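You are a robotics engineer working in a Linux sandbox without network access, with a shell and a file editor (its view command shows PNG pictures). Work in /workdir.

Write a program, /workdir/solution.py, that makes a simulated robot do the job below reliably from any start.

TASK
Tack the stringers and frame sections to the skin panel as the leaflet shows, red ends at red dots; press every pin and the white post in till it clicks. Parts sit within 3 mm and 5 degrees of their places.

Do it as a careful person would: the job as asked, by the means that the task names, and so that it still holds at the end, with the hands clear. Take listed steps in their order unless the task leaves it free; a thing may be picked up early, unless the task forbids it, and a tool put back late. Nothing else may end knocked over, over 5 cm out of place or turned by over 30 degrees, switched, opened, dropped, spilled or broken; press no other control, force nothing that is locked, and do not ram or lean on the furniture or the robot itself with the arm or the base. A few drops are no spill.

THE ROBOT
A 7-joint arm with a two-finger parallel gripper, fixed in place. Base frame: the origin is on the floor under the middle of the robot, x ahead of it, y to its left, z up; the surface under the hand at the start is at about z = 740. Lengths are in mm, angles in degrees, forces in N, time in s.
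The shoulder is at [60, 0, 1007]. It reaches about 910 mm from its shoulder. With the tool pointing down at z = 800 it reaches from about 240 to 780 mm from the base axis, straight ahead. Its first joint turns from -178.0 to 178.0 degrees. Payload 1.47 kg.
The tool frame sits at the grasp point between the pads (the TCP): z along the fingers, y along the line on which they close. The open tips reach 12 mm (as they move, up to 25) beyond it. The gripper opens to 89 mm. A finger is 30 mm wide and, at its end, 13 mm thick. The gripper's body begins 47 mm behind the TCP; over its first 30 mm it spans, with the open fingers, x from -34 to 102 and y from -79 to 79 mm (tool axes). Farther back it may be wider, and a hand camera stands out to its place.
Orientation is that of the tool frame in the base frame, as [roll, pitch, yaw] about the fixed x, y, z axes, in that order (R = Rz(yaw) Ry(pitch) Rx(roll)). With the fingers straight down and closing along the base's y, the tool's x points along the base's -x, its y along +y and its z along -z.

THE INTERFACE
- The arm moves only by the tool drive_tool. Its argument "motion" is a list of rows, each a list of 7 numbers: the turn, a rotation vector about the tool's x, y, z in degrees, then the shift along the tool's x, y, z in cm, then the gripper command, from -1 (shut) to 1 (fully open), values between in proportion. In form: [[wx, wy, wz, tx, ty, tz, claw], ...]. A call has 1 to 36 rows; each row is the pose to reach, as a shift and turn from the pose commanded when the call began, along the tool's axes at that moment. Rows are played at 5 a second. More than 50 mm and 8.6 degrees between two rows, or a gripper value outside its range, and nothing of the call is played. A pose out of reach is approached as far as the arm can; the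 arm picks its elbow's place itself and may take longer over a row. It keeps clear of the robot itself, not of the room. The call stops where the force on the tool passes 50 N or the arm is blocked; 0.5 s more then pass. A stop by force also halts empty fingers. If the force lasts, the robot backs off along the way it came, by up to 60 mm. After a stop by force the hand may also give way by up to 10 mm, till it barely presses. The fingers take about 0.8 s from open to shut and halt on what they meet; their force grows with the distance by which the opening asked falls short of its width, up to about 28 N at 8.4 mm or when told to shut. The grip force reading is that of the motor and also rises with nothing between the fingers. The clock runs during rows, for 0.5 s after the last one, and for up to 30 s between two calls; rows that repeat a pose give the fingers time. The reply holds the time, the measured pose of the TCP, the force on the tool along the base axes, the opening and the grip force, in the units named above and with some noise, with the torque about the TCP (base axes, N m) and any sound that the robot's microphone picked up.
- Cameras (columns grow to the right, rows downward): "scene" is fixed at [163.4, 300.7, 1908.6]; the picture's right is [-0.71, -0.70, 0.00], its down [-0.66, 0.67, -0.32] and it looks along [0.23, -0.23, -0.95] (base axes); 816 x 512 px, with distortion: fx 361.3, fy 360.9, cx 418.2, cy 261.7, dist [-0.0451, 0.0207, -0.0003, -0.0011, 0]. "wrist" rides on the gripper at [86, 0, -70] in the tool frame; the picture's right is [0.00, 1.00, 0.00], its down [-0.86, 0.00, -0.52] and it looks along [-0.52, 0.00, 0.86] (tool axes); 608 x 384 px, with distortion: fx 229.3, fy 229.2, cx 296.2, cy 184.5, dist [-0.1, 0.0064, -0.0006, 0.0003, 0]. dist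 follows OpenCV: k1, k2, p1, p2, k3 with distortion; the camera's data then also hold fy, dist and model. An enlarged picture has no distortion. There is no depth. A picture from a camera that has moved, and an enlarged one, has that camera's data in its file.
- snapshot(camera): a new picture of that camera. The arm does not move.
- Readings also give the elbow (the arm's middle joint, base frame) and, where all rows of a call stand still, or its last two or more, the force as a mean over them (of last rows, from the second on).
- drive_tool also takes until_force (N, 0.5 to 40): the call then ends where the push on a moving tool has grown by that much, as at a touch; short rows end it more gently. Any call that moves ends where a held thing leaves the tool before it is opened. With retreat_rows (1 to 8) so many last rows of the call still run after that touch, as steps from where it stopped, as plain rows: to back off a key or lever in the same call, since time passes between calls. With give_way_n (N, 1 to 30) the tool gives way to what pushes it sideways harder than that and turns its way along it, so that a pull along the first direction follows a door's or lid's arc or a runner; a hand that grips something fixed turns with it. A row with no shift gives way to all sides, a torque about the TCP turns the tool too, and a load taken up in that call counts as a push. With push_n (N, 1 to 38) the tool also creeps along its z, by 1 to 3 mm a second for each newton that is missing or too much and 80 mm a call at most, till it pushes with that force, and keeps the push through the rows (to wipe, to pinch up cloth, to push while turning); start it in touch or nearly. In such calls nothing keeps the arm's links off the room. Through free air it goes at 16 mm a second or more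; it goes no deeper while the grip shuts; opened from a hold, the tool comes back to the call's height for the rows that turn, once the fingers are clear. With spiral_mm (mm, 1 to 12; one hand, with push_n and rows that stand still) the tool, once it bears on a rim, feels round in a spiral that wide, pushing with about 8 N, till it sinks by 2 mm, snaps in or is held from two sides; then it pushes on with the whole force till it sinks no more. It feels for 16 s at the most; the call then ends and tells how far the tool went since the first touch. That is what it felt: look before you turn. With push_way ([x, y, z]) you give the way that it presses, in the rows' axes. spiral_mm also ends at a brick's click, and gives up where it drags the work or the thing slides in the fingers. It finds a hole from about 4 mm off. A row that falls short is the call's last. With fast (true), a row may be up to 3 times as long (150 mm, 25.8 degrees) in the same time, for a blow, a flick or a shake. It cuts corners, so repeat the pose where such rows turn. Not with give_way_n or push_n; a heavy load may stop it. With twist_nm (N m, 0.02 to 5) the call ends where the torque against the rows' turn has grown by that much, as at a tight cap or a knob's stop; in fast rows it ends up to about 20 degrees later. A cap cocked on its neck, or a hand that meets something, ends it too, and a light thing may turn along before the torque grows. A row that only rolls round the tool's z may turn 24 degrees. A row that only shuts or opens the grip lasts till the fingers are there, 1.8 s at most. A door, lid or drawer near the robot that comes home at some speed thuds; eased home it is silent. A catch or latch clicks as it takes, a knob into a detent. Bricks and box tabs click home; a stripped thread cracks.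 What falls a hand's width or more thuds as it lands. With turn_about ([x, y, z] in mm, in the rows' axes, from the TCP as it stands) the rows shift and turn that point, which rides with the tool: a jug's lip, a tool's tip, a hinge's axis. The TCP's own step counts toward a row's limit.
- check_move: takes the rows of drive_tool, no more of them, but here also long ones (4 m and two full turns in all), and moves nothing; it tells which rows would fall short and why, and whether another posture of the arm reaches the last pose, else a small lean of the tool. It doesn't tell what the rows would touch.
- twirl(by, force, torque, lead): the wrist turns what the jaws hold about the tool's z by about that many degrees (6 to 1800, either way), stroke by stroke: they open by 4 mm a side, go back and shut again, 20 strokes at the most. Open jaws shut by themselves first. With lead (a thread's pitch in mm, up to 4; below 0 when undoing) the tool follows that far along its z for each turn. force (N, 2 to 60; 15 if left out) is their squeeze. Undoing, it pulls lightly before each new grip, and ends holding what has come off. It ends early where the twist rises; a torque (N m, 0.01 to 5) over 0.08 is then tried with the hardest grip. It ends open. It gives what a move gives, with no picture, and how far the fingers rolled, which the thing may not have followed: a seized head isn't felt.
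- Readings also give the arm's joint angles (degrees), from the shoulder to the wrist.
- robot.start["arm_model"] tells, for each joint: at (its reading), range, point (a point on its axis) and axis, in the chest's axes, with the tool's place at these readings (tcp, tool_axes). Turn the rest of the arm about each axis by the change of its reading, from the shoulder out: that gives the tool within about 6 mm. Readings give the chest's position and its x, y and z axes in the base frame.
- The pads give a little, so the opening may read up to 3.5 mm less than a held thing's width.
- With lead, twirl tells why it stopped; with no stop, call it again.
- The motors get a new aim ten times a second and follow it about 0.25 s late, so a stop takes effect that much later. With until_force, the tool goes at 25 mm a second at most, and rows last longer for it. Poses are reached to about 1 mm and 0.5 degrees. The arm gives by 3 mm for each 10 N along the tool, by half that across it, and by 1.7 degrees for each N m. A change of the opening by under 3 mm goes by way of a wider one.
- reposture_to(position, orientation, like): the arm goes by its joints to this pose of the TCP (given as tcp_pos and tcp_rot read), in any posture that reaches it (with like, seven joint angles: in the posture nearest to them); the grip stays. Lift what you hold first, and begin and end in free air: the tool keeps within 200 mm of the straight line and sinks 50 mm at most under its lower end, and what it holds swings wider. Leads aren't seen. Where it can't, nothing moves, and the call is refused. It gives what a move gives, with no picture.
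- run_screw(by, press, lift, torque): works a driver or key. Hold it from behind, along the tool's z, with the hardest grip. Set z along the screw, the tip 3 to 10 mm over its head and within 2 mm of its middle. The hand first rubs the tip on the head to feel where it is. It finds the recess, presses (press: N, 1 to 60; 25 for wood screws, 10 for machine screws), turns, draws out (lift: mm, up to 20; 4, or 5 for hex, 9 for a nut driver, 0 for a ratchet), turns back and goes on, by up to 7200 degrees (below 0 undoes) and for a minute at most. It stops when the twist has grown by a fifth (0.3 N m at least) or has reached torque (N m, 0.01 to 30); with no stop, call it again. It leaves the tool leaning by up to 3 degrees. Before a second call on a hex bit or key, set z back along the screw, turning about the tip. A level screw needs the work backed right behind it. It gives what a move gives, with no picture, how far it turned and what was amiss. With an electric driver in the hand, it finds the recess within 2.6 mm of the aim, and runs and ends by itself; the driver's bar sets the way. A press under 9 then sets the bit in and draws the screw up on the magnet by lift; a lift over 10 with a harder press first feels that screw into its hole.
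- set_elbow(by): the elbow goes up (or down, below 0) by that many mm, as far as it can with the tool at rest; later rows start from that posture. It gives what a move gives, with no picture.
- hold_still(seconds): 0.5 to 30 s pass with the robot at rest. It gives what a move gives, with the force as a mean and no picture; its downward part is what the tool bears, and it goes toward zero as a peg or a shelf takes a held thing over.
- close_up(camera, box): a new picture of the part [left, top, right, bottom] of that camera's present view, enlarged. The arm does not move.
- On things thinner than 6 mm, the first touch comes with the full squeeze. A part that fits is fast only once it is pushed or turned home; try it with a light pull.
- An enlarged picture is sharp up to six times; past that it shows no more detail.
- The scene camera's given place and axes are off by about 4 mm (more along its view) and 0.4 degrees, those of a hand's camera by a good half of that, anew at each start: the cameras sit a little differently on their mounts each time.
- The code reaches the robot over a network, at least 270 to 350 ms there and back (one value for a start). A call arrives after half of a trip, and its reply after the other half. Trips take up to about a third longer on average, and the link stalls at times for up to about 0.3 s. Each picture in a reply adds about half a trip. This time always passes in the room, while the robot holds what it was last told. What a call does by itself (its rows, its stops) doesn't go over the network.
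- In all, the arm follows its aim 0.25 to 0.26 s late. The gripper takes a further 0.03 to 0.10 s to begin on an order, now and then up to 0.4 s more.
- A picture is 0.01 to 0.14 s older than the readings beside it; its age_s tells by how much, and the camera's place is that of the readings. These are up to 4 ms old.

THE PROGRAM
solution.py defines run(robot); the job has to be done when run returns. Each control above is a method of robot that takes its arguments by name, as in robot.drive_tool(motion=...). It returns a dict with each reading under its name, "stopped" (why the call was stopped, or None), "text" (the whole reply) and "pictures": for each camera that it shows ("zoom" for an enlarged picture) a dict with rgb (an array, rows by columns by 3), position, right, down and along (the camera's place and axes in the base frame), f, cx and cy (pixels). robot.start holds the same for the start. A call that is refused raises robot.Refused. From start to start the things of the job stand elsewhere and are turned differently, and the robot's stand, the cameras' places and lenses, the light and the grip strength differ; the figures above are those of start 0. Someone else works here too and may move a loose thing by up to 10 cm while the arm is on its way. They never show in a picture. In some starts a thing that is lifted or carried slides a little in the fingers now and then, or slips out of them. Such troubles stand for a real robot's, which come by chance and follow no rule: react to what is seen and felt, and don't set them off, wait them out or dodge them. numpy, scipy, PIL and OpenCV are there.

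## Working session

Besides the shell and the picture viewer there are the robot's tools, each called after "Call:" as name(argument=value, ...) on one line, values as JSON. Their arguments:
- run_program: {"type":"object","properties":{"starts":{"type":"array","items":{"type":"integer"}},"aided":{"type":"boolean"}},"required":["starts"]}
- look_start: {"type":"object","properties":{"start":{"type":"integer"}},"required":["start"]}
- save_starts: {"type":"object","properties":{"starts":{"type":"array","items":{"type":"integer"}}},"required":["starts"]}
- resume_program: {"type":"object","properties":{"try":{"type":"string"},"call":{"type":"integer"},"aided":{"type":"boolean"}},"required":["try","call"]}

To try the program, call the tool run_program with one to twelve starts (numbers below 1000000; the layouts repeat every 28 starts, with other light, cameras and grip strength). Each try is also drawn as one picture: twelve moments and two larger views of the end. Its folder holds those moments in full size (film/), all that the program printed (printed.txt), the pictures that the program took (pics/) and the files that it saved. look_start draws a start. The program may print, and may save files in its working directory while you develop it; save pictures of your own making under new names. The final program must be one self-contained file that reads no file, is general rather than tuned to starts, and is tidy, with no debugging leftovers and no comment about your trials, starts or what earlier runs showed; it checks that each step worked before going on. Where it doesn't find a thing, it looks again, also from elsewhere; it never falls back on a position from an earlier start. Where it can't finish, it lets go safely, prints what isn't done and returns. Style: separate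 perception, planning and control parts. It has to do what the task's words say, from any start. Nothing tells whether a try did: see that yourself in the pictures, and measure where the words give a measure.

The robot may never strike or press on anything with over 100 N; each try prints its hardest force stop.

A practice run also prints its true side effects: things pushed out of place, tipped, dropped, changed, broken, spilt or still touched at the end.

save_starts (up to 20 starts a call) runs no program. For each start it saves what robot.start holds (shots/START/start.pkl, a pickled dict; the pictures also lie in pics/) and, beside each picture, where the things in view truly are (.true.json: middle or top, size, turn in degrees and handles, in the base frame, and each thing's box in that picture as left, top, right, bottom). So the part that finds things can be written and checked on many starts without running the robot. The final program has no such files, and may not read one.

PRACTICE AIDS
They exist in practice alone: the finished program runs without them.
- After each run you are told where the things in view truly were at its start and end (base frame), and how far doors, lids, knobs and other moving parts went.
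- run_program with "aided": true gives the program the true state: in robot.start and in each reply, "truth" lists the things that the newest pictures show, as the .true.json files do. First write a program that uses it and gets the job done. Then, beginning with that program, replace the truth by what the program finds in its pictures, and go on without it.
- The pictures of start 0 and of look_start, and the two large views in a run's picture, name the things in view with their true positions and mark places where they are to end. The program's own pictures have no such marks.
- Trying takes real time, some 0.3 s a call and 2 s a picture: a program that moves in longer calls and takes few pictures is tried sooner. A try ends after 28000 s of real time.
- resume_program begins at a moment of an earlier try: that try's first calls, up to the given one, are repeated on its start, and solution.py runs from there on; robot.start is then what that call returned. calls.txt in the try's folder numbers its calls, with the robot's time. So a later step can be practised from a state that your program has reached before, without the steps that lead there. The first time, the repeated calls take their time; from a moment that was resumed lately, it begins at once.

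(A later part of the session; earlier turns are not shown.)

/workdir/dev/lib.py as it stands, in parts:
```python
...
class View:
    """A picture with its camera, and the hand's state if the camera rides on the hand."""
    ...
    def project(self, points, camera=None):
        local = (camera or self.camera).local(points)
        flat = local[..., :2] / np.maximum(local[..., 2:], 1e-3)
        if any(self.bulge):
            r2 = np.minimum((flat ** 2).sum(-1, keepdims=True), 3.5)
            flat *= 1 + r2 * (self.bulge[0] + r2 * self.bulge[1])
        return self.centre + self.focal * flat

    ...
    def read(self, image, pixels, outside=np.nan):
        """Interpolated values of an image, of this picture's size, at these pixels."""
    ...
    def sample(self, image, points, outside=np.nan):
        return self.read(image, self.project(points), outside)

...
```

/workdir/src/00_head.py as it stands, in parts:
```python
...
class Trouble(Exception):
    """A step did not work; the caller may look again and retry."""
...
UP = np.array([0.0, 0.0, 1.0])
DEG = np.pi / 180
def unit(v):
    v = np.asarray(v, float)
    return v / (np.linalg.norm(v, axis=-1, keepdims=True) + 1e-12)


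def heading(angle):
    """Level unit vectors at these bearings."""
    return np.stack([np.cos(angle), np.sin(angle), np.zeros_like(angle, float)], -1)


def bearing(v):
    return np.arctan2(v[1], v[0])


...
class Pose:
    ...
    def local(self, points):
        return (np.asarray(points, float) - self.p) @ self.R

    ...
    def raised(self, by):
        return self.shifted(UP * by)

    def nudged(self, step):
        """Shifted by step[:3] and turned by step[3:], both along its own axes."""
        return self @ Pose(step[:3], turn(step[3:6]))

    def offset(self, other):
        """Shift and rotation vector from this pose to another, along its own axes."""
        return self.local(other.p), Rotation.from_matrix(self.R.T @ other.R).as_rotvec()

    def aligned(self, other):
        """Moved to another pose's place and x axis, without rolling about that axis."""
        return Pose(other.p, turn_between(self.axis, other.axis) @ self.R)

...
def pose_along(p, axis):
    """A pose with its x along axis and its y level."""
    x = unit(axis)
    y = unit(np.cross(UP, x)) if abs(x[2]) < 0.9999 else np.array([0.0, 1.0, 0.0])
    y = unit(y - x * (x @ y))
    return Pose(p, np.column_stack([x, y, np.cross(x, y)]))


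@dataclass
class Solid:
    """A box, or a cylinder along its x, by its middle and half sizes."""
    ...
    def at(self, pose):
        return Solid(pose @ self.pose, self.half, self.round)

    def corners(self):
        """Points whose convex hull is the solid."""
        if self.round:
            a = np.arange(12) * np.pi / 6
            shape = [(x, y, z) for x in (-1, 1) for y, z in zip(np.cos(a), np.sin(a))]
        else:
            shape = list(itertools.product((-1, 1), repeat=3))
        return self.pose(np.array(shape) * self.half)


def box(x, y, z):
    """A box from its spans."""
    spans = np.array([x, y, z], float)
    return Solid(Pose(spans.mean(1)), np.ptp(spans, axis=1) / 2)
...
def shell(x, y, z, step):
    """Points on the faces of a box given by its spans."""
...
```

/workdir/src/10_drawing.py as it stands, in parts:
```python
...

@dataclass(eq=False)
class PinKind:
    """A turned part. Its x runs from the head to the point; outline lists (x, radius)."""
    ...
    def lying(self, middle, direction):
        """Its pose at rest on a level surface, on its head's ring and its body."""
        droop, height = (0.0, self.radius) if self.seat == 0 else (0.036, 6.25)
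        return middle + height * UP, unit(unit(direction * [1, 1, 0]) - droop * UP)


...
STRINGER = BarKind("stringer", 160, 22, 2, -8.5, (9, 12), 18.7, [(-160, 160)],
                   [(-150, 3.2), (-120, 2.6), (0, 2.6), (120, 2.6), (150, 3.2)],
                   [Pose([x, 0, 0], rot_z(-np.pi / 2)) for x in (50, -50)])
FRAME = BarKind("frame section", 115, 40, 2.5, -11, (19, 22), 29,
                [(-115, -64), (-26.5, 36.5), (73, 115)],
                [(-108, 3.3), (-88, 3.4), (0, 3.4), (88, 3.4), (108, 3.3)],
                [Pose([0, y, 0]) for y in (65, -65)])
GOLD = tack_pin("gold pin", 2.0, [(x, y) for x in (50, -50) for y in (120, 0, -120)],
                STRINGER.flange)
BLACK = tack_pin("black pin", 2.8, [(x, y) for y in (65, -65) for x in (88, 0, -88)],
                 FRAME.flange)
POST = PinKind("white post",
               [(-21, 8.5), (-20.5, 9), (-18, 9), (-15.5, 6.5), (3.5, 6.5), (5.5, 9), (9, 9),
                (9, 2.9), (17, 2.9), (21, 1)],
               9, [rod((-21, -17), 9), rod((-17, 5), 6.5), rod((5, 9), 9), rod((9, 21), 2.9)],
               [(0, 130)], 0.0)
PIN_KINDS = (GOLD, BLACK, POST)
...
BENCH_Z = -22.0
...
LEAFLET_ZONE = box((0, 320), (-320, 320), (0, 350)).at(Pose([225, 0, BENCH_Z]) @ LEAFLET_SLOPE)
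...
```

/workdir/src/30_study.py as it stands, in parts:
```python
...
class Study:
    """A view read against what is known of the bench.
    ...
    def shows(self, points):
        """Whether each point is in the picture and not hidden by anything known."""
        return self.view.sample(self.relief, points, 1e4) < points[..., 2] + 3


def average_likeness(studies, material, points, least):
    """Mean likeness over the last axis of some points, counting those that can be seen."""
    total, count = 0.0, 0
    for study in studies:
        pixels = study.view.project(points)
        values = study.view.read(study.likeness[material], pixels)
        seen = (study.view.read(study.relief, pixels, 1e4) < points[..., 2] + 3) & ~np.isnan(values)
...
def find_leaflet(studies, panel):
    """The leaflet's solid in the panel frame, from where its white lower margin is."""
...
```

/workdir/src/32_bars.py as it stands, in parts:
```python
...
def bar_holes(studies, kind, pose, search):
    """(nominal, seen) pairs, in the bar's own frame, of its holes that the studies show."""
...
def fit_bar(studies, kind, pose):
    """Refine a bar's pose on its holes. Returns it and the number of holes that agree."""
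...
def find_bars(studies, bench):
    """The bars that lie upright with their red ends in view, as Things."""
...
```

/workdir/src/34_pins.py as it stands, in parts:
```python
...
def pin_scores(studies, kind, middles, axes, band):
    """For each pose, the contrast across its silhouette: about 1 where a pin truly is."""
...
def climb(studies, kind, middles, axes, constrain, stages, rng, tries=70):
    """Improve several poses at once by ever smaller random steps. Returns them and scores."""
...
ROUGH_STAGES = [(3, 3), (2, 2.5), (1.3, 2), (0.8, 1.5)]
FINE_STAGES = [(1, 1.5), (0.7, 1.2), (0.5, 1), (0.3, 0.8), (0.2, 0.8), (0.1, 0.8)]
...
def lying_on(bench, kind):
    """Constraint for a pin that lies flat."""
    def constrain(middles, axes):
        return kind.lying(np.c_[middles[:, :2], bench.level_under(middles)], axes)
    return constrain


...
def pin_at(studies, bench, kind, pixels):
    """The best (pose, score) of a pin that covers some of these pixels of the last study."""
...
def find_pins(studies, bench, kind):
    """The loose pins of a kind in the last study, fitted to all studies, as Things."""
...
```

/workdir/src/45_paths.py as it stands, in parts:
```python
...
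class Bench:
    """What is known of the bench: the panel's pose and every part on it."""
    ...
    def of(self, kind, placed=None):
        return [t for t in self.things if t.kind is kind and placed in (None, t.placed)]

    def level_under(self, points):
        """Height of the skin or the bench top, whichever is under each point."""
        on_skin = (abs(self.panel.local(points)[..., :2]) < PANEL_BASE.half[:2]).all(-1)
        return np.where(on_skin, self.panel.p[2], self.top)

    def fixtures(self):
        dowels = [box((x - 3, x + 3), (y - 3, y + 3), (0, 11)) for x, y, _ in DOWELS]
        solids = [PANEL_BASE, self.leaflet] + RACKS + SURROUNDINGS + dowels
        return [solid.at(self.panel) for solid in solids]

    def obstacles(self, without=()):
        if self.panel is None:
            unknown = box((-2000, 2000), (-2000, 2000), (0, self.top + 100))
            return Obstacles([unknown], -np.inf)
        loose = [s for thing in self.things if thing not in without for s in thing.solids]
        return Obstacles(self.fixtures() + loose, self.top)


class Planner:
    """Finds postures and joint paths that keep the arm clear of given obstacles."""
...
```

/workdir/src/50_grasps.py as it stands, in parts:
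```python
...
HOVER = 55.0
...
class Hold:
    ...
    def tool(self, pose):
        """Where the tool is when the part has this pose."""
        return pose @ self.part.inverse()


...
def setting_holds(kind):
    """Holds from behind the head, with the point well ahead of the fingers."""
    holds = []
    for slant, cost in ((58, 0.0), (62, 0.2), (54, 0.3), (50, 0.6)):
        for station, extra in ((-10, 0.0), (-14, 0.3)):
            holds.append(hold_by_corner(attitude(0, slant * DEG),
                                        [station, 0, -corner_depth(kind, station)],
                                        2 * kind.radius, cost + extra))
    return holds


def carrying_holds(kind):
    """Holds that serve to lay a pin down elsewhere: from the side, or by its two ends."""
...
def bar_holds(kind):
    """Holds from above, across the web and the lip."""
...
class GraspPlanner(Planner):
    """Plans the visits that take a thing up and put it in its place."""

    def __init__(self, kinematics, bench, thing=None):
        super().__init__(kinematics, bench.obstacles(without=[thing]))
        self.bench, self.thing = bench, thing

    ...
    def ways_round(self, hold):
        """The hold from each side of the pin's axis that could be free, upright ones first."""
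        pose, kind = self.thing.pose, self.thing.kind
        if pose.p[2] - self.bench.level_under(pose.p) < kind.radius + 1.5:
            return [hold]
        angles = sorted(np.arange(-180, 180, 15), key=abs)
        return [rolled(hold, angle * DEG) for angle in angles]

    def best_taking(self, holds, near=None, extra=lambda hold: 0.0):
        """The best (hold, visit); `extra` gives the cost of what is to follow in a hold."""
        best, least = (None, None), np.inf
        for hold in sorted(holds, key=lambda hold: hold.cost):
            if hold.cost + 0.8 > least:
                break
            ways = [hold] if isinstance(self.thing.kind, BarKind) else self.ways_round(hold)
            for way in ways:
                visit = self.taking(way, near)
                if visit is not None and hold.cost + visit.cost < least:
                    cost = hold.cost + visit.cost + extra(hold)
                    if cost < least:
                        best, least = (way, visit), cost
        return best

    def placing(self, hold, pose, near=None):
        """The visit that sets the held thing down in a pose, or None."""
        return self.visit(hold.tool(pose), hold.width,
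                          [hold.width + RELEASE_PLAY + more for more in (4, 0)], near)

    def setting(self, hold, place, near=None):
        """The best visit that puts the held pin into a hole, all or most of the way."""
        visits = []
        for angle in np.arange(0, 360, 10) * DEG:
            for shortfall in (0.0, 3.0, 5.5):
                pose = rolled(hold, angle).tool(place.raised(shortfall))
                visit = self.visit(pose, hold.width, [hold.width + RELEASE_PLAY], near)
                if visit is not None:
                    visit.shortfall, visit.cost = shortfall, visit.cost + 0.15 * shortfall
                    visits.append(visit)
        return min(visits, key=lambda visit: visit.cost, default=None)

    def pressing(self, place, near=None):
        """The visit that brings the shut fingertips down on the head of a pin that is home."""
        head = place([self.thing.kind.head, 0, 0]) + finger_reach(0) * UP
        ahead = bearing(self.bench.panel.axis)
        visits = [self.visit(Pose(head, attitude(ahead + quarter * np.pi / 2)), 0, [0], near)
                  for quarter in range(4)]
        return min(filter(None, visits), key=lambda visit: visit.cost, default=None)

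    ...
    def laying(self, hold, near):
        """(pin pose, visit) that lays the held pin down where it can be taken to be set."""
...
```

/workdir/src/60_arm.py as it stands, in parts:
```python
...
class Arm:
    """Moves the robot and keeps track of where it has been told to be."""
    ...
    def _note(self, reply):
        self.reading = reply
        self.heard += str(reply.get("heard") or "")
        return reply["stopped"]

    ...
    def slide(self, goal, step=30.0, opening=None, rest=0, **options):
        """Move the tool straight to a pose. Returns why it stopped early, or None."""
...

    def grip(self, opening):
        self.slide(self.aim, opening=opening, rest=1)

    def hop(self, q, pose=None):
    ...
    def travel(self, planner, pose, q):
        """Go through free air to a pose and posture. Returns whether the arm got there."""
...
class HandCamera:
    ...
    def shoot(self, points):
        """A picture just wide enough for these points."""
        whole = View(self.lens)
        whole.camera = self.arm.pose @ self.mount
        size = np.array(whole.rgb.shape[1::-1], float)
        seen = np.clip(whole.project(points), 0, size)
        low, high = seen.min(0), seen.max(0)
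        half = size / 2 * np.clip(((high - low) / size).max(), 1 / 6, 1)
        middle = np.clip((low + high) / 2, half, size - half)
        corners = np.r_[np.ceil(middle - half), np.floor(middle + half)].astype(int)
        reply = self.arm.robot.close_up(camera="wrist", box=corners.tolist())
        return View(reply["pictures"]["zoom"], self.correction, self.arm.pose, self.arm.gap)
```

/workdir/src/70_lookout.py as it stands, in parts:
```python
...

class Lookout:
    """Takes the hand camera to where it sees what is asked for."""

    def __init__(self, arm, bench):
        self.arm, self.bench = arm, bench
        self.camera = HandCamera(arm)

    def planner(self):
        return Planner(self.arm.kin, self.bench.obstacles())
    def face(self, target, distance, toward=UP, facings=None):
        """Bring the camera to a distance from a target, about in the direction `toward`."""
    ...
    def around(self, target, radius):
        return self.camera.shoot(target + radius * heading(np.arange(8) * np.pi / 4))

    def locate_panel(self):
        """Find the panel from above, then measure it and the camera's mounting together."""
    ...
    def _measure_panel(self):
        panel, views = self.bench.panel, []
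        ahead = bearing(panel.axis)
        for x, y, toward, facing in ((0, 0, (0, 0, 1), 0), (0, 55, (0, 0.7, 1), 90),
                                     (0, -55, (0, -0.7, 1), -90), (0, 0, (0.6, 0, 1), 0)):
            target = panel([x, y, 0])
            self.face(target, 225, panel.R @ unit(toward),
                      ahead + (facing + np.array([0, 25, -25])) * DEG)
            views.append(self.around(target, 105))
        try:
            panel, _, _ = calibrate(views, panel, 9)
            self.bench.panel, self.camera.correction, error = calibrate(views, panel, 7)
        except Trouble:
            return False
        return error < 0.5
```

```bash
cd /workdir; python3 - <<'E'
f='src/50_grasps.py'; s=open(f).read()
s=s.replace('''                    visits.append(visit)
        return min''','''                    visits.append(visit)
                    break
        return min''')
s=s.replace("((58, 0.0), (62, 0.2), (54, 0.3), (50, 0.6))","((58, 0.0), (62, 0.2), (53, 0.3))")
s=s.replace("@dataclass\nclass Hold","@dataclass(eq=False)\nclass Hold")
open(f,'w').write(s)

f='src/30_study.py'; s=open(f).read()
s=s.replace('''        return self.view.sample(self.relief, points, 1e4) < points[..., 2] + 3

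''','''        return self.view.sample(self.relief, points, 1e4) < points[..., 2] + 3

    def shows_well(self, thing):
        """Whether all of a thing is within the picture and most of it is not hidden."""
        corners = thing.corners
        framed = not np.isnan(self.view.sample(self.relief, corners)).any()
        return framed and self.shows(corners + 2 * UP).mean() > 0.65

''',1)
open(f,'w').write(s)

f='src/34_pins.py'; s=open(f).read()
s+='''

def note_pins(study, bench):
    """Bring the bench's loose pins up to date with what a study shows."""
    for kind in PIN_KINDS:
        known = bench.of(kind, placed=False)
        gone = {thing for thing in known if study.shows_well(thing)}
        for thing in filter(study.shows_well, find_pins([study], bench, kind)):
            for old in known:
                if np.linalg.norm(old.pose.p - thing.pose.p) < 12:
                    thing.failures = old.failures
                    gone.add(old)
            bench.things.append(thing)
        bench.things = [thing for thing in bench.things if thing not in gone]


def pin_from_two_sides(studies, bench, thing):
    """(pose, score) of a pin that is about where it is thought to be, from several studies."""
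    kind = thing.kind
    body = thing.pose([(s, 0, 0) for s in np.linspace(kind.head + 5, kind.shoulder - 5, 9)])
    return pin_at(studies, bench, kind, np.vstack([studies[-1].view.project(body)]))


def pin_nearby(study, bench, thing):
    """(pose, score) of a pin in one study, if it is within a few mm of its known pose."""
    kind, pose = thing.kind, thing.pose
    if not bench.lies_flat(thing):
        return pose, pin_scores([study], kind, pose.p[None], pose.axis[None], 1.5)[0]
    middles, axes, scores = climb([study], kind, pose.p[None], pose.axis[None],
                                  lying_on(bench, kind), ROUGH_STAGES[2:] + FINE_STAGES,
                                  np.random.default_rng(0), 160)
    return pose.aligned(pose_along(middles[0], axes[0])), scores[0]


'''
s=s.replace("np.vstack([studies[-1].view.project(body)])","studies[-1].view.project(body)")
open(f,'w').write(s)

f='src/45_paths.py'; s=open(f).read()
s=s.replace('''    def fixtures(self):''','''    def lies_flat(self, pin):
        p = pin.pose.p
        middle, axis = pin.kind.lying(np.r_[p[:2], self.level_under(p)], pin.pose.axis)
        return np.linalg.norm(middle - p) < 0.3 and np.linalg.norm(axis - pin.pose.axis) < 0.01

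    def nearest(self, kind, point, within):
        """The loose thing of a kind that is nearest to a point, or None."""
        def distance(thing):
            return np.linalg.norm(thing.pose.p - point)
        thing = min(self.of(kind, placed=False), key=distance, default=None)
        return thing if thing and distance(thing) < within else None

    def fixtures(self):''')
open(f,'w').write(s)
f='src/50_grasps.py'; s=open(f).read()
s=s.replace('''        pose, kind = self.thing.pose, self.thing.kind
        if pose.p[2] - self.bench.level_under(pose.p) < kind.radius + 1.5:
            return [hold]
''','''        if isinstance(self.thing.kind, BarKind) or self.bench.lies_flat(self.thing):
            return [hold]
''')
s=s.replace('''            ways = [hold] if isinstance(self.thing.kind, BarKind) else self.ways_round(hold)
            for way in ways:''','''            for way in self.ways_round(hold):''')
s=s.replace('''    def __init__(self, kinematics, bench, thing=None):
        super().__init__(kinematics, bench.obstacles(without=[thing]))''','''    def __init__(self, kinematics, bench, thing):
        super().__init__(kinematics, bench.obstacles(without=[thing]))''')
open(f,'w').write(s)

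f='src/60_arm.py'; s=open(f).read()
s=s.replace('''    def grip(self, opening):
        self.slide(self.aim, opening=opening, rest=1)
''','''    def settle(self):
        self._note(self.robot.hold_still(seconds=0.5))

    def grip(self, opening):
        self.slide(self.aim, opening=opening, rest=1)
''')
s=s.replace('''        whole = View(self.lens)
''','''        self.arm.settle()
        whole = View(self.lens)
''')
open(f,'w').write(s)

f='src/70_lookout.py'; s=open(f).read()
s=s.replace('''        for x, y, toward, facing in ((0, 0, (0, 0, 1), 0), (0, 55, (0, 0.7, 1), 90),
                                     (0, -55, (0, -0.7, 1), -90), (0, 0, (0.6, 0, 1), 0)):
''','''        for x, y, toward, facing in ((0, 70, (0, 0, 1), 0), (0, 55, (0, 0.7, 1), 90),
                                     (0, 0, (0.6, 0, 1), 0), (0, -55, (0, -0.7, 1), -90),
                                     (0, -70, (0, 0, 1), 0)):
''')
s=s.replace('''        return error < 0.5

''','''        return error < 0.5

    def survey(self, lean=(0.0, 0.0)):
        """Look over the whole bench, leaning a little as asked, and note every loose part."""
        panel, views = self.bench.panel, []
        for x, y in SURVEY_TILES:
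            try:
                self.face(panel([x, y, BENCH_Z]), 370, panel.R @ unit([*lean, 1]),
                          bearing(panel.axis) + np.radians([0, 15, -15, 40, -40]))
            except Trouble:
                continue
            views.append(self.camera.shoot(panel(
                [(x + a, y + b, BENCH_Z) for a in (-140, 140) for b in (-190, 190)])))
        self.bench.things = [thing for thing in self.bench.things if thing.placed]
        studies = [Study(view, self.bench) for view in views]
        if self.bench.leaflet is LEAFLET_ZONE:
            self.bench.leaflet = find_leaflet(studies, panel)
        note_bars(studies, self.bench)
        for view in views:
            note_pins(Study(view, self.bench), self.bench)

    def search(self, point):
        """Look widely round a point, and note what lies there now."""
        self.face(point, 380)
        view = self.around(point, 250)
        note_bars([Study(view, self.bench, self.bench.loose())], self.bench)
        note_pins(Study(self.around(point, 150), self.bench), self.bench)

    def inspect_bar(self, bar):
        """Measure a bar on its holes, seen from the side of its flange."""
        self.face(bar.pose.p, 260, unit(UP - 0.35 * bar.pose.R[:, 1]),
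                  bearing(bar.pose.axis) + np.radians([90, -90, 60, -60, 120, -120]))
        study = Study(self.camera.shoot(bar.corners), self.bench, [bar])
        pose, holes = fit_bar([study], bar.kind, bar.pose)
        if holes < 3:
            raise Missing(bar)
        bar.pose = pose

    def inspect_pin(self, pin):
        """Measure a pin from both sides, and note its neighbours. Returns it as seen now."""
        across, studies = pose_along(pin.pose.p, pin.pose.axis).R[:, 1], []
        across *= np.sign(across @ (self.arm.pose.p - pin.pose.p)) or 1
        for side in (0.5, -0.5):
            self.face(pin.pose.p, 200, unit(UP + side * across))
            studies.append(Study(self.around(pin.pose.p, 75), self.bench))
            note_pins(studies[-1], self.bench)
            seen = self.bench.nearest(pin.kind, pin.pose.p, 30)
            if seen is None:
                raise Missing(pin)
            pin = seen
        pin.pose, pin.score = pin_from_two_sides(studies, self.bench, pin)
        if pin.score < 0.5:
            raise Missing(pin)
        return pin

    def confirm(self, thing):
        """From the hover above a thing, check that it is still there and refine its pose."""
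        if isinstance(thing.kind, BarKind):
            study = Study(self.around(thing.pose.p, 60), self.bench, [thing])
            nominal, seen = bar_holes([study], thing.kind, thing.pose, 3).transpose(1, 0, 2)
            if not len(seen) or abs(seen - nominal).max() > 1.8:
                raise Missing(thing)
            thing.pose = thing.pose.nudged([(seen - nominal)[:, 0].mean(), 0, 0, 0, 0, 0])
        else:
            study = Study(self.around(thing.pose.p, 45), self.bench)
            pose, score = pin_nearby(study, self.bench, thing)
            if score < 0.45 or np.linalg.norm(pose.p - thing.pose.p) > 3:
                raise Missing(thing)
            thing.pose = pose

''')
s=s.replace('''class Lookout:''','''SURVEY_TILES = [(-85, -490), (195, -490), (195, -230), (-85, -230),
                (-85, 230), (195, 230), (195, 490), (-85, 490)]


class Missing(Trouble):
    """A thing is not where it was thought to be."""

    def __init__(self, thing):
        super().__init__(f"a {thing.kind.name} is not where it was seen")
        self.thing = thing


class Lookout:''')
open(f,'w').write(s)

f='src/32_bars.py'; s=open(f).read()
s+='''

def note_bars(studies, bench):
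    """Add the bars that the studies show to the bench, or update those that it knows."""
    for bar in find_bars(studies, bench):
        same = [old for old in bench.of(bar.kind) if np.linalg.norm(old.pose.p - bar.pose.p) < 25]
        if same:
            same[0].pose = same[0].pose if same[0].placed else bar.pose
        else:
            bench.things.append(bar)


'''
open(f,'w').write(s)
f='src/45_paths.py'; s=open(f).read()
s=s.replace('''    def level_under(self''','''    def loose(self):
        return [thing for thing in self.things if not thing.placed]

    def forget(self, thing):
        self.things = [other for other in self.things if other is not thing]

    def level_under(self''')
open(f,'w').write(s)
E
cat > src/75_hands.py <<'E'
# ======================================================================================
# Control: taking up, carrying, setting and pressing
# ======================================================================================

class Worker:
    """Handles one thing at a time, and checks each step by sight, touch or sound."""

    def __init__(self, arm, bench, lookout):
        self.arm, self.bench, self.lookout = arm, bench, lookout
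        self.held = self.hold = self.origin = None

    def planner(self, thing):
        return GraspPlanner(self.arm.kin, self.bench, thing)

    def hover(self, visit):
        """Go to the hover above a visit, with whatever is held."""
        load = None
        if self.held is not None:
            load = self.hold.part(np.vstack([solid.surface() for solid in self.held.kind.solids]))
        planner = Planner(self.arm.kin, self.bench.obstacles([self.held]), load)
        if not self.arm.travel(planner, visit.pose.raised(HOVER), visit.posture):
            raise Trouble("no free way to the next place")
        self.arm.settle()
        self.check_grip()

    def check_grip(self):
        if self.held is not None and self.arm.gap < self.hold.width - 4.5:
            raise Trouble(f"the {self.held.kind.name} has left the fingers")

    def lower(self, pose, guarded, force, step=4.0):
        """Go down to a pose, feeling over the last stretch. Returns the height left to go."""
        self.arm.slide(pose.raised(guarded), 15, until_force=force + 4)
        self.arm.trim()
        self.check_grip()
        self.arm.slide(pose, step, until_force=force)
        self.check_grip()
        return self.arm.pose.p[2] - pose.p[2]

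    def rise(self, by=HOVER):
        self.arm.slide(self.arm.aim.raised(by), 15)

    def take(self, thing, hold, visit):
        """Take a thing up in a planned hold."""
        self.arm.grip(visit.opening)
        self.hover(visit)
        self.lookout.confirm(thing)
        if self.lower(hold.tool(thing.pose), 16, 4) > 1.5:
            self.rise()
            raise Missing(thing)
        self.arm.grip(0)
        if not -4 < self.arm.gap - hold.width < 1.5:
            self.arm.grip(visit.opening)
            self.rise()
            raise Missing(thing)
        self.held, self.hold, self.origin = thing, hold, thing.pose
        self.rise()
        self.check_grip()

    def release(self, pose, opening):
        """Open the fingers, note that the held thing has this pose, and lift the hand clear."""
        self.arm.grip(opening)
        self.held.pose = pose
        self.held = self.hold = None
        self.rise()

    def seat_bar(self, place):
        """Lower the held bar on its dowels."""
        bar = self.held
        visit = self.planner(bar).placing(self.hold, place, self.arm.joints)
        if visit is None:
            raise Trouble(f"the {bar.kind.name} cannot be brought to its place in this hold")
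        self.hover(visit)
        self.check_hold()
        left = self.lower(visit.pose.raised(-1.5), 17, 8, 3) - 1.5
        if left > 1.5:
            self.arm.slide(self.arm.aim, rest=3, push_n=12, spiral_mm=4)
            left = self.arm.pose.p[2] - visit.pose.p[2]
        print('bar left', round(left, 1), self.arm.force)
        if left > 1.5:
            raise Trouble(f"the {bar.kind.name} does not go over its dowels")
        self.release(place, visit.opening)
        bar.placed = True

    def check_hold(self):
        pass

    def set_pin(self, place, visit):
        """Put the held pin into its hole and press it home."""
        pin = self.held
        self.check_hold()
        self.hover(visit)
        self.check_hold()
        shank = pin.kind.shank
        self.arm.heard = ""
        left = visit.shortfall + self.lower(visit.pose, shank + 4 - visit.shortfall, 7, 2)
        if left > shank - 6:
            print('miss', round(left, 1), self.arm.force)
            self.arm.slide(self.arm.aim, rest=3, push_n=9, spiral_mm=4, push_way=self.arm.way(-UP))
            left = visit.shortfall + self.arm.pose.p[2] - visit.pose.p[2]
        print('pin left', round(left, 1), visit.shortfall, self.arm.force, self.arm.heard)
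        if left > shank - 6:
            raise Trouble(f"the {pin.kind.name} does not find its hole")
        self.release(place.raised(max(left, 0)), visit.opening)
        self.press(pin, place)

    def press(self, pin, place):
        """Press on the head of a pin that stands in its hole, till it clicks."""
        visit = self.planner(pin).pressing(place, self.arm.joints)
        if visit is None:
            raise Trouble(f"the head of the {pin.kind.name} cannot be reached")
        self.arm.grip(0)
        self.hover(visit)
        left = self.lower(visit.pose.raised(-4), pin.kind.shank + 6, 22, 2) - 4
        print('press', round(left, 1), self.arm.force, self.arm.heard)
        self.rise()
        if "snap" not in self.arm.heard:
            raise Missing(pin)
        pin.pose, pin.placed = place, True

    def lay_down(self):
        """Lay the held pin on a free spot from which it can be taken up to be set."""
        pose, visit = self.planner(self.held).laying(self.hold, self.arm.joints)
        if visit is None:
            raise Trouble("no free spot on the bench")
        self.hover(visit)
        self.lower(visit.pose, 14, 3)
        self.release(pose, visit.opening)


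E
cat > src/80_job.py <<'E'
# ======================================================================================
# The job
# ======================================================================================

class Job:
    """The leaflet's steps in their order, each tried again until it has worked."""

    def __init__(self, robot):
        self.arm, self.bench = Arm(robot), Bench()
        self.lookout = Lookout(self.arm, self.bench)
        self.worker = Worker(self.arm, self.bench, self.lookout)

    def work(self):
        self.lookout.locate_panel()
        self.lookout.survey()
        for kind in (STRINGER, GOLD, FRAME, BLACK, POST):
            for place in kind.places:
                self.fill(kind, self.bench.panel @ place)

    def fill(self, kind, place):
        """Bring a part of this kind to a place."""
        for attempt in range(12):
            try:
                if not self.bench.of(kind, placed=False):
                    self.lookout.survey(0.3 * heading(np.float64(2.4 * attempt))[:2])
                elif isinstance(kind, BarKind):
                    return self.place_bar(kind, place)
                else:
                    return self.place_pin(kind, place)
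            except Trouble as trouble:
                print(trouble)
                self.recover(trouble)
        raise Trouble(f"a {kind.name} could not be set")

    def recover(self, trouble):
        if isinstance(trouble, Missing) and self.worker.held is None:
            self.bench.forget(trouble.thing)
            self.lookout.search(trouble.thing.pose.p)
        else:
            raise RuntimeError(str(trouble))

    def place_bar(self, kind, place):
        bar = min(self.bench.of(kind, placed=False),
                  key=lambda bar: np.linalg.norm(bar.pose.p - place.p))
        self.lookout.inspect_bar(bar)
        planner = self.worker.planner(bar)

        def placing_cost(hold):
            visit = planner.placing(hold, place)
            return visit.cost if visit else np.inf
        hold, visit = planner.best_taking(bar_holds(kind), self.arm.joints, placing_cost)
        if hold is None:
            raise Trouble(f"the {kind.name} cannot be gripped")
        self.worker.take(bar, hold, visit)
        self.worker.seat_bar(place)

    def place_pin(self, kind, place):
        direct, carrying = setting_holds(kind), carrying_holds(kind)
        setting = functools.lru_cache(None)(
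            lambda hold: self.worker.planner(None).setting(hold, place))

        def setting_cost(hold):
            return setting(hold).cost if setting(hold) else np.inf

        def plan(pin):
            """(rank, hold, visit): rank 0 to set the pin at once, 1 to lay it elsewhere first."""
            planner = self.worker.planner(pin)
            hold, visit = planner.best_taking(direct, self.arm.joints, setting_cost)
            if hold is not None and visit.cost < 4:
                return 0, hold, visit
            hold, visit = planner.best_taking(carrying, self.arm.joints)
            return (1 if hold else 9), hold, visit

        def promise(pin):
            rank, hold, visit = plan(pin)
            return rank + 0.6 * pin.failures + (0.1 * (hold.cost + visit.cost) if hold else 0)
        pin = min(self.bench.of(kind, placed=False), key=promise)
        for _ in range(3):
            pin = self.lookout.inspect_pin(pin)
            rank, hold, visit = plan(pin)
            print(kind.name, self.bench.panel.local(pin.pose.p).round(), round(pin.score, 2), rank, hold and round(hold.cost, 2), visit and round(visit.cost, 1), visit and visit.opening)
            if hold is None:
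                pin.failures += 1
                raise Trouble(f"a {kind.name} cannot be gripped where it lies")
            self.worker.take(pin, hold, visit)
            if rank == 0:
                visit = self.worker.planner(pin).setting(hold, place, self.arm.joints)
                return self.worker.set_pin(place, visit)
            self.worker.lay_down()
        raise Trouble(f"a {kind.name} does not stay where it is laid")


E
python3 - <<'E'
f='/workdir/src/00_head.py'; s=open(f).read()
s=s.replace('''        return self.pose(np.array(shape) * self.half)
''','''        return self.pose(np.array(shape) * self.half)

    def surface(self, step=12.0):
        """Points on the faces of the box round it."""
        return self.pose(shell(*[(-half, half) for half in self.half], step))
''')
open(f,'w').write(s)
f='/workdir/src/60_arm.py'; s=open(f).read()
s=s.replace('''    def settle(self):''','''    def trim(self):
        """Take out what the tool still lacks of its aim."""
        goal = self.aim
        shift, twist = self.pose.offset(goal)
        if np.linalg.norm(shift) > 0.7 or np.linalg.norm(twist) > 0.3 * DEG:
            self.slide(goal, rest=1)

    def way(self, direction):
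        """A direction in the axes of the rows."""
        return (direction @ self.aim.R).tolist()

    def settle(self):''')
open(f,'w').write(s)
E
cat > dev/x_job.py <<'E'


def true_things(robot):
    return robot.snapshot(camera='wrist').get('truth') or []

class DevWorker(Worker):
    def check_hold(s):
        r = s.arm.robot; r.tag = 'hand'; T = s.arm.pose @ s.hold.part
        s.lookout.camera.shoot(np.vstack([x.at(T).corners() for x in s.held.kind.solids] + [T.p + 30 * heading(np.arange(4) * np.pi / 2)]))
        r.log['pics'][-1].update(hold=[s.hold.part.p.tolist(), s.hold.part.R.tolist()], kind=s.held.kind.name)
        if 'truth' in r.start:
            r.tag = 'truth'; t = min(true_things(r), key=lambda t: np.linalg.norm(t['centre'] - T.p))
            if isinstance(s.held.kind, PinKind):
                tl = t['tilt'] * DEG; ax = heading(np.float64((t['yaw'] + 90) * DEG)) * np.sin(tl) - UP * np.cos(tl)
                print('  hand', s.arm.gap, ((t['centre'] - T.p) @ s.arm.pose.R).round(1), ((ax - T.axis) @ s.arm.pose.R / DEG).round())
            else: print('  hand', s.arm.gap, T.local(t['centre']).round(1), t['yaw'], t['tilt'])
        r.tag = ''

@guarded
def run(robot):
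    np.set_printoptions(precision=1, suppress=True)
    job = Job(robot); job.worker = DevWorker(job.arm, job.bench, job.lookout)
    try: job.work()
    finally:
        P = job.bench.panel; C = job.lookout.camera.correction
        robot.log['panel'] = [P.p.tolist(), P.R.tolist()]; robot.log['corr'] = [C.p.tolist(), C.R.tolist()]
E
dev/build.sh dev/x_log.py dev/x_job.py
```

```text
1948 solution.py
```

Call:
run_program(starts=[0], aided=true)

```text
start 0: the program ran to its end; ended at 29 s after 18 calls; force stops 0; side effects: none; picture: runs/018_start0/film.png
truly, at the start (base frame, mm): stringer middle [451.0, 167.0, 751.0], turned 0.0 degrees; frame section middle [476.0, -309.0, 760.0], turned -90.0 degrees; stringer middle [449.0, 230.0, 751.0], turned 1.0 degrees; frame section middle [476.0, -381.0, 760.0], turned -90.0 degrees; gold tack pin middle [277.0, 263.0, 746.0], turned 118.0 degrees; gold tack pin middle [353.0, 345.0, 746.0], turned 118.0 degrees; gold tack pin middle [303.0, 376.0, 746.0], turned 17.0 degrees; gold tack pin middle [393.0, 411.0, 746.0], turned 22.0 degrees; gold tack pin middle [574.0, 378.0, 746.0], turned -160.0 degrees; gold tack pin middle [262.0, 351.0, 746.0], turned -132.0 degrees; black tack pin middle [375.0, -495.0, 746.0], turned 63.0 degrees; black tack pin middle [281.0, -264.0, 746.0], turned -137.0 degrees; black tack pin middle [692.0, -465.0, 746.0], turned 128.0 degrees; black tack pin middle [666.0, -324.0, 746.0], turned 35.0 degrees; black tack pin middle [666.0, -530.0, 746.0], turned 47.0 degrees; black tack pin middle [408.0, -593.0, 746.0], turned 164.0 degrees
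truly, at the end (base frame, mm): stringer middle [451.0, 167.0, 751.0], turned 0.0 degrees; frame section middle [476.0, -309.0, 760.0], turned -90.0 degrees; stringer middle [449.0, 230.0, 751.0], turned 1.0 degrees; frame section middle [476.0, -381.0, 760.0], turned -90.0 degrees; gold tack pin middle [277.0, 263.0, 746.0], turned 118.0 degrees; gold tack pin middle [353.0, 345.0, 746.0], turned 118.0 degrees; gold tack pin middle [303.0, 376.0, 746.0], turned 17.0 degrees; gold tack pin middle [393.0, 411.0, 746.0], turned 22.0 degrees; gold tack pin middle [574.0, 378.0, 746.0], turned -160.0 degrees; gold tack pin middle [262.0, 351.0, 746.0], turned -132.0 degrees; black tack pin middle [375.0, -495.0, 746.0], turned 63.0 degrees; black tack pin middle [281.0, -264.0, 746.0], turned -137.0 degrees; black tack pin middle [692.0, -465.0, 746.0], turned 128.0 degrees; black tack pin middle [666.0, -324.0, 746.0], turned 35.0 degrees; black tack pin middle [666.0, -530.0, 746.0], turned 47.0 degrees; black tack pin middle [408.0, -593.0, 746.0], turned 164.0 degrees
EXC AttributeError("'Lookout' object has no attribute 'survey'") 1809
wall 36 cpu 2 refused 0
```

```bash
cd /workdir; tail -c 60 src/70_lookout.py | od -c | tail -4; cat >> src/70_lookout.py <<'E'

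    def survey(self, lean=(0.0, 0.0)):
        """Look over the whole bench, leaning a little as asked, and note every loose part."""
        panel, views = self.bench.panel, []
        for x, y in SURVEY_TILES:
            try:
                self.face(panel([x, y, BENCH_Z]), 370, panel.R @ unit([*lean, 1]),
                          bearing(panel.axis) + np.radians([0, 15, -15, 40, -40]))
            except Trouble:
                continue
            views.append(self.camera.shoot(panel(
                [(x + a, y + b, BENCH_Z) for a in (-140, 140) for b in (-190, 190)])))
        self.bench.things = [thing for thing in self.bench.things if thing.placed]
        studies = [Study(view, self.bench) for view in views]
        if self.bench.leaflet is LEAFLET_ZONE:
            self.bench.leaflet = find_leaflet(studies, panel)
        note_bars(studies, self.bench)
        for view in views:
            note_pins(Study(view, self.bench), self.bench)

    def search(self, point):
        """Look widely round a point, and note what lies there now."""
        self.face(point, 380)
        view = self.around(point, 250)
        note_bars([Study(view, self.bench, self.bench.loose())], self.bench)
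        note_pins(Study(self.around(point, 150), self.bench), self.bench)

    def inspect_bar(self, bar):
        """Measure a bar on its holes, seen from the side of its flange."""
        self.face(bar.pose.p, 260, unit(UP - 0.35 * bar.pose.R[:, 1]),
                  bearing(bar.pose.axis) + np.radians([90, -90, 60, -60, 120, -120]))
        study = Study(self.camera.shoot(bar.corners), self.bench, [bar])
        pose, holes = fit_bar([study], bar.kind, bar.pose)
        if holes < 3:
            raise Missing(bar)
        bar.pose = pose

    def inspect_pin(self, pin):
        """Measure a pin from both sides, and note its neighbours. Returns it as seen now."""
        across, studies = pose_along(pin.pose.p, pin.pose.axis).R[:, 1], []
        across *= np.sign(across @ (self.arm.pose.p - pin.pose.p)) or 1
        for side in (0.5, -0.5):
            self.face(pin.pose.p, 200, unit(UP + side * across))
            studies.append(Study(self.around(pin.pose.p, 75), self.bench))
            note_pins(studies[-1], self.bench)
            seen = self.bench.nearest(pin.kind, pin.pose.p, 30)
            if seen is None:
                raise Missing(pin)
            pin = seen
        pin.pose, pin.score = pin_from_two_sides(studies, self.bench, pin)
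        if pin.score < 0.5:
            raise Missing(pin)
        return pin

    def confirm(self, thing):
        """From the hover above a thing, check that it is still there and refine its pose."""
        if isinstance(thing.kind, BarKind):
            study = Study(self.around(thing.pose.p, 60), self.bench, [thing])
            nominal, seen = bar_holes([study], thing.kind, thing.pose, 3).transpose(1, 0, 2)
            if not len(seen) or abs(seen - nominal).max() > 1.8:
                raise Missing(thing)
            thing.pose = thing.pose.nudged([(seen - nominal)[:, 0].mean(), 0, 0, 0, 0, 0])
        else:
            study = Study(self.around(thing.pose.p, 45), self.bench)
            pose, score = pin_nearby(study, self.bench, thing)
            if score < 0.45 or np.linalg.norm(pose.p - thing.pose.p) > 3:
                raise Missing(thing)
            thing.pose = pose
E
cat > dev/build.sh <<'E'
#!/bin/bash
# build.sh [extra files...]: src/*.py + extras -> solution.py ; also dev/lib.py for offline use
cd /workdir; python3 - "$@" <<'P'
import glob,sys
j=lambda fs:'\n\n\n'.join(open(f).read().strip('\n') for f in fs)+'\n'
S=sorted(glob.glob('src/*.py')); open('dev/lib.py','w').write(j(S)); open('solution.py','w').write(j(S+sys.argv[1:]))
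P
python3 -m py_compile solution.py && wc -l solution.py; python3 -m pyflakes solution.py 2>/dev/null | head
E
grep -n "def lies_flat\|def loose\|def shows_well\|def settle\|def trim\|def surface\|class Missing\|def aligned\|def lying(" src/*.py; dev/build.sh dev/x_log.py dev/x_job.py
```

```text
0000020                   r   e   t   u   r   n       F   a   l   s   e
0000040  \n                                   r   e   t   u   r   n    
0000060   e   r   r   o   r       <       0   .   5  \n
0000074
src/00_head.py:111:    def aligned(self, other):
src/00_head.py:147:    def surface(self, step=12.0):
src/10_drawing.py:36:    def lying(self, middle, direction):
src/30_study.py:101:    def shows_well(self, thing):
src/45_paths.py:24:    def loose(self):
src/45_paths.py:35:    def lies_flat(self, pin):
src/60_arm.py:60:    def trim(self):
src/60_arm.py:71:    def settle(self):
src/70_lookout.py:9:class Missing(Trouble):
2018 solution.py
```

Call:
run_program(starts=[0], aided=true)

```text
start 0: the program ran to its end; ended at 1146 s after 627 calls; force stops 0; side effects: none; picture: runs/019_start0/film.png
truly, at the start (base frame, mm): stringer middle [451.0, 167.0, 751.0], turned 0.0 degrees; frame section middle [476.0, -309.0, 760.0], turned -90.0 degrees; stringer middle [449.0, 230.0, 751.0], turned 1.0 degrees; frame section middle [476.0, -381.0, 760.0], turned -90.0 degrees; gold tack pin middle [277.0, 263.0, 746.0], turned 118.0 degrees; gold tack pin middle [353.0, 345.0, 746.0], turned 118.0 degrees; gold tack pin middle [303.0, 376.0, 746.0], turned 17.0 degrees; gold tack pin middle [393.0, 411.0, 746.0], turned 22.0 degrees; gold tack pin middle [574.0, 378.0, 746.0], turned -160.0 degrees; gold tack pin middle [262.0, 351.0, 746.0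], turned -132.0 degrees; black tack pin middle [375.0, -495.0, 746.0], turned 63.0 degrees; black tack pin middle [281.0, -264.0, 746.0], turned -137.0 degrees; black tack pin middle [692.0, -465.0, 746.0], turned 128.0 degrees; black tack pin middle [666.0, -324.0, 746.0], turned 35.0 degrees; black tack pin middle [666.0, -530.0, 746.0], turned 47.0 degrees; black tack pin middle [408.0, -593.0, 746.0], turned 164.0 degrees
truly, at the end (base frame, mm): stringer middle [495.0, -73.0, 773.0], turned -90.0 degrees; frame section middle [476.0, -309.0, 760.0], turned -90.0 degrees; stringer middle [395.0, -73.0, 773.0], turned -90.0 degrees; frame section middle [476.0, -381.0, 760.0], turned -90.0 degrees; gold tack pin middle [491.0, -193.0, 776.0], turned 89.0 degrees; gold tack pin middle [378.0, -198.0, 777.0], turned 81.0 degrees; gold tack pin middle [391.0, 47.0, 775.0], turned 51.0 degrees; gold tack pin middle [491.0, -73.0, 775.0], turned 121.0 degrees; gold tack pin middle [391.0, -73.0, 775.0], turned 141.0 degrees; gold tack pin middle [491.0, 47.0, 775.0], turned 61.0 degrees; black tack pin middle [375.0, -495.0, 746.0], turned 63.0 degrees; black tack pin middle [281.0, -264.0, 746.0], turned -137.0 degrees; black tack pin middle [692.0, -465.0, 746.0], turned 128.0 degrees; black tack pin middle [666.0, -324.0, 746.0], turned 35.0 degrees; black tack pin middle [666.0, -530.0, 746.0], turned 47.0 degrees; black tack pin middle [408.0, -593.0, 746.0], turned 164.0 degrees
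  hand 8.8 [ 0.8  5.2 10.7] -90.0 2
bar left -0.6 [-0.6 -0.3  6.8]
  hand 9.2 [-0.2  5.4 10. ] -90.0 2
bar left 1.2 [-0.9  0.3  0.5]
gold pin [-179.  424.  -16.] 0.86 0 0.5 0.7 26
  hand 14.2 [-2.  -0.3 -1. ] [-1. -1.  0.]
  hand 14.2 [-0.4  0.1 -0.8] [ 1. -0. -0.]
pin left 4.5 3.0 [-1.3 -0.8  4.1] 
press 0.2 [-2.8 -0.8  8.5] snap
gold pin [-48. 484. -16.] 0.85 0 0.3 0.7 26
  hand 14.4 [ 0.6  1.1 -1. ] [-1. -0.  0.]
  hand 14.4 [-0.9 -0.3 -0.8] [ 1. -0. -1.]
pin left 5.0 3.0 [-2.5  1.6  4.5] 
press 0.1 [-1.6  0.6  7.1] snap
gold pin [-164.  336.  -16.] 0.82 0 0.3 1.1 26
  hand 14.0 [-0.5 -0.1 -1.5] [-1.  0.  0.]
  hand 14.0 [-1.   0.3 -1.4] [ 1.  0. -1.]
pin left 3.3 0.0 [-1.9  0.6  6. ] 
press 1.3 [-1.6  0.1  7.6] 
gold pin [-138.  448.  -16.] 0.85 0 0.3 2.5 26
  hand 14.2 [-0.7 -0.7 -0.2] [-1. -1.  0.]
  hand 14.2 [-1.1 -0.5 -0.7] [ 2.  0. -1.]
pin left 6.0 5.5 [-0.1  0.5  1.8] 
press -0.3 [-1.2 -0.2  9.7] snap
gold pin [133. 451. -16.] 0.84 1 0.0 0.1 26
gold pin [ 59. 282. -16.] 0.85 0 0.3 1.8 26
  hand 14.0 [-0.9 -0.  -0.1] [-1. -0.  0.]
  hand 14.0 [-0.6  0.1 -0.3] [ 1. -0. -1.]
pin left 5.6 5.5 [-1.5  0.2  2.6] 
press 0.1 [-1.   0.4  8.1] snap
gold pin [-87. 418. -16.] 0.8 1 0.85 2.1 19
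gold pin [-81. 478. -16.] 0.85 0 0.3 1.1 26
  hand 12.0 [-0.   0.1 -0.1] [ 2.  0. -2.]
  hand 11.5 [-0.4 -0.4 -0.7] [ 3.  1. -2.]
miss 13.7 [ 1.2 -0.9  0.1]
pin left 6.0 0.0 [0.8 0.6 7.4] 
press -3.1 [0.4 0.2 2.4] 
a gold pin is not where it was seen
a gold pin is not where it was seen
EXC Trouble('a gold pin could not be set') 1899
wall 1352 cpu 115 refused 0
```

View /workdir/runs/019_start0/film.png

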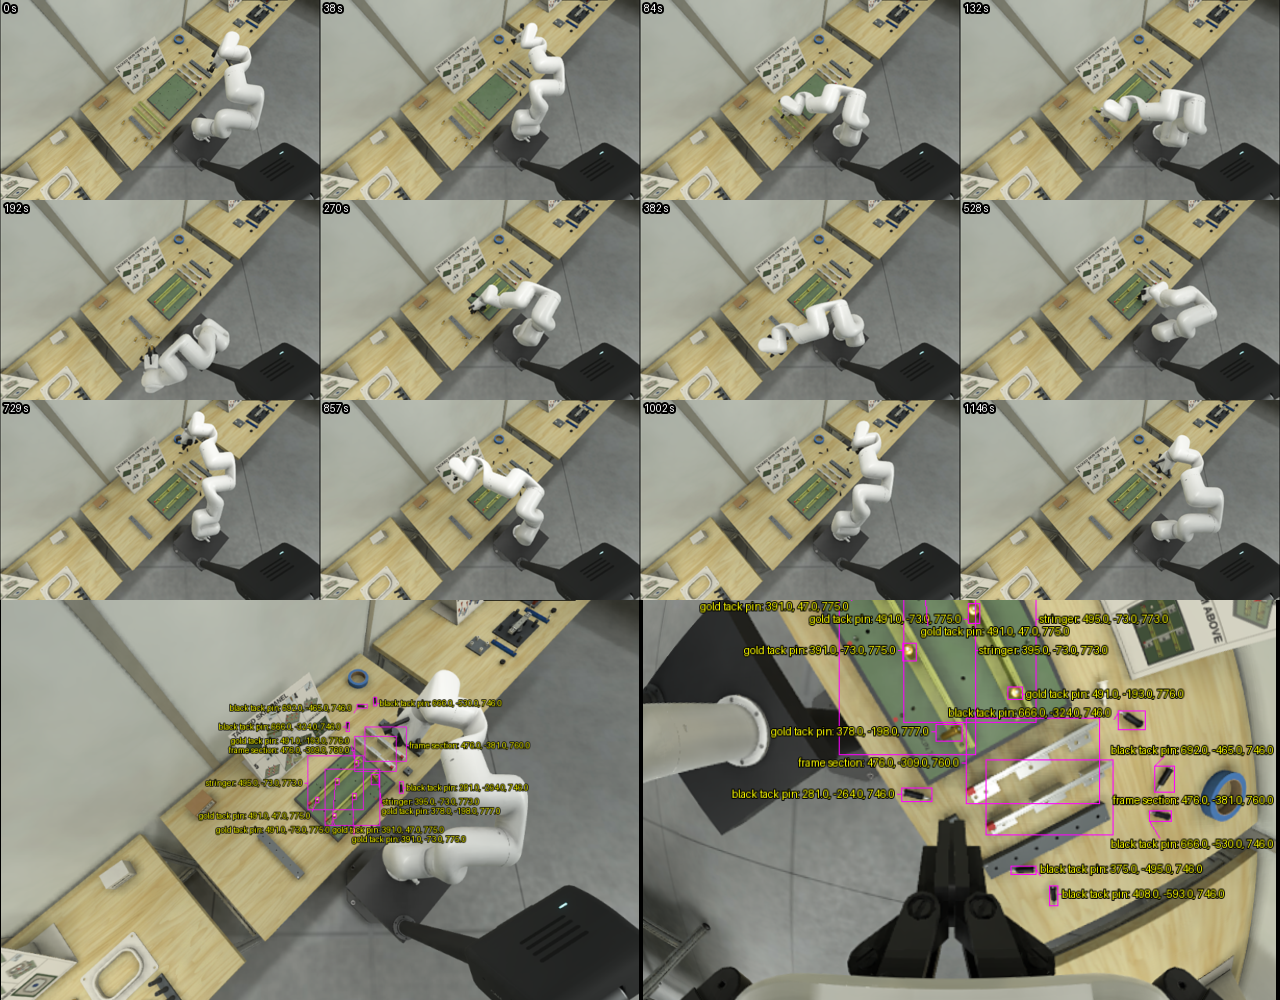

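```bash
cd /workdir; cat > dev/calls.py <<'E'
import sys,json,glob,numpy as np
d=sorted(glob.glob('/workdir/runs/'+sys.argv[1]+'*'))[-1]; L=json.load(open(d+'/log.json'))
for r in sys.argv[2:]:
    a,b=map(int,r.split('-'))
    for c in L['calls']:
        if a<=c['n']<=b:
            kw=c['kw']; k=c['k'][:4]
            if k in('clos','snap'): print(c['n'],k,c['tag']); continue
            e=' '.join(f'{x[:5]}={y}' for x,y in kw.items() if x in('until_force','push_n','spiral_mm'))
            print(c['n'],k,e,'t',round(c['time']),c['tcp_pos'],[round(x) for x in c['tcp_rot']],'F',c['mean force'] or c['contact_force'],'g',c['finger_gap'],(c['stopped'] or '')[:70],c['heard'] or '')
E
python3 - <<'E'
import json
L=json.load(open('/workdir/runs/019_start0/log.json'))
print([(c['n'],round(c['time']),c['heard']) for c in L['calls'] if c['heard']]); print([(p['n'],p['tag']) for p in L['pics'] if p['tag']=='hand'])
E
```

```text
[(124, 231, 'snap'), (162, 300, 'snap'), (204, 377, 'snap'), (239, 438, 'snap'), (298, 543, 'snap')]
[(59, 'hand'), (83, 'hand'), (107, 'hand'), (114, 'hand'), (143, 'hand'), (150, 'hand'), (183, 'hand'), (193, 'hand'), (223, 'hand'), (229, 'hand'), (280, 'hand'), (286, 'hand'), (339, 'hand'), (346, 'hand')]
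```

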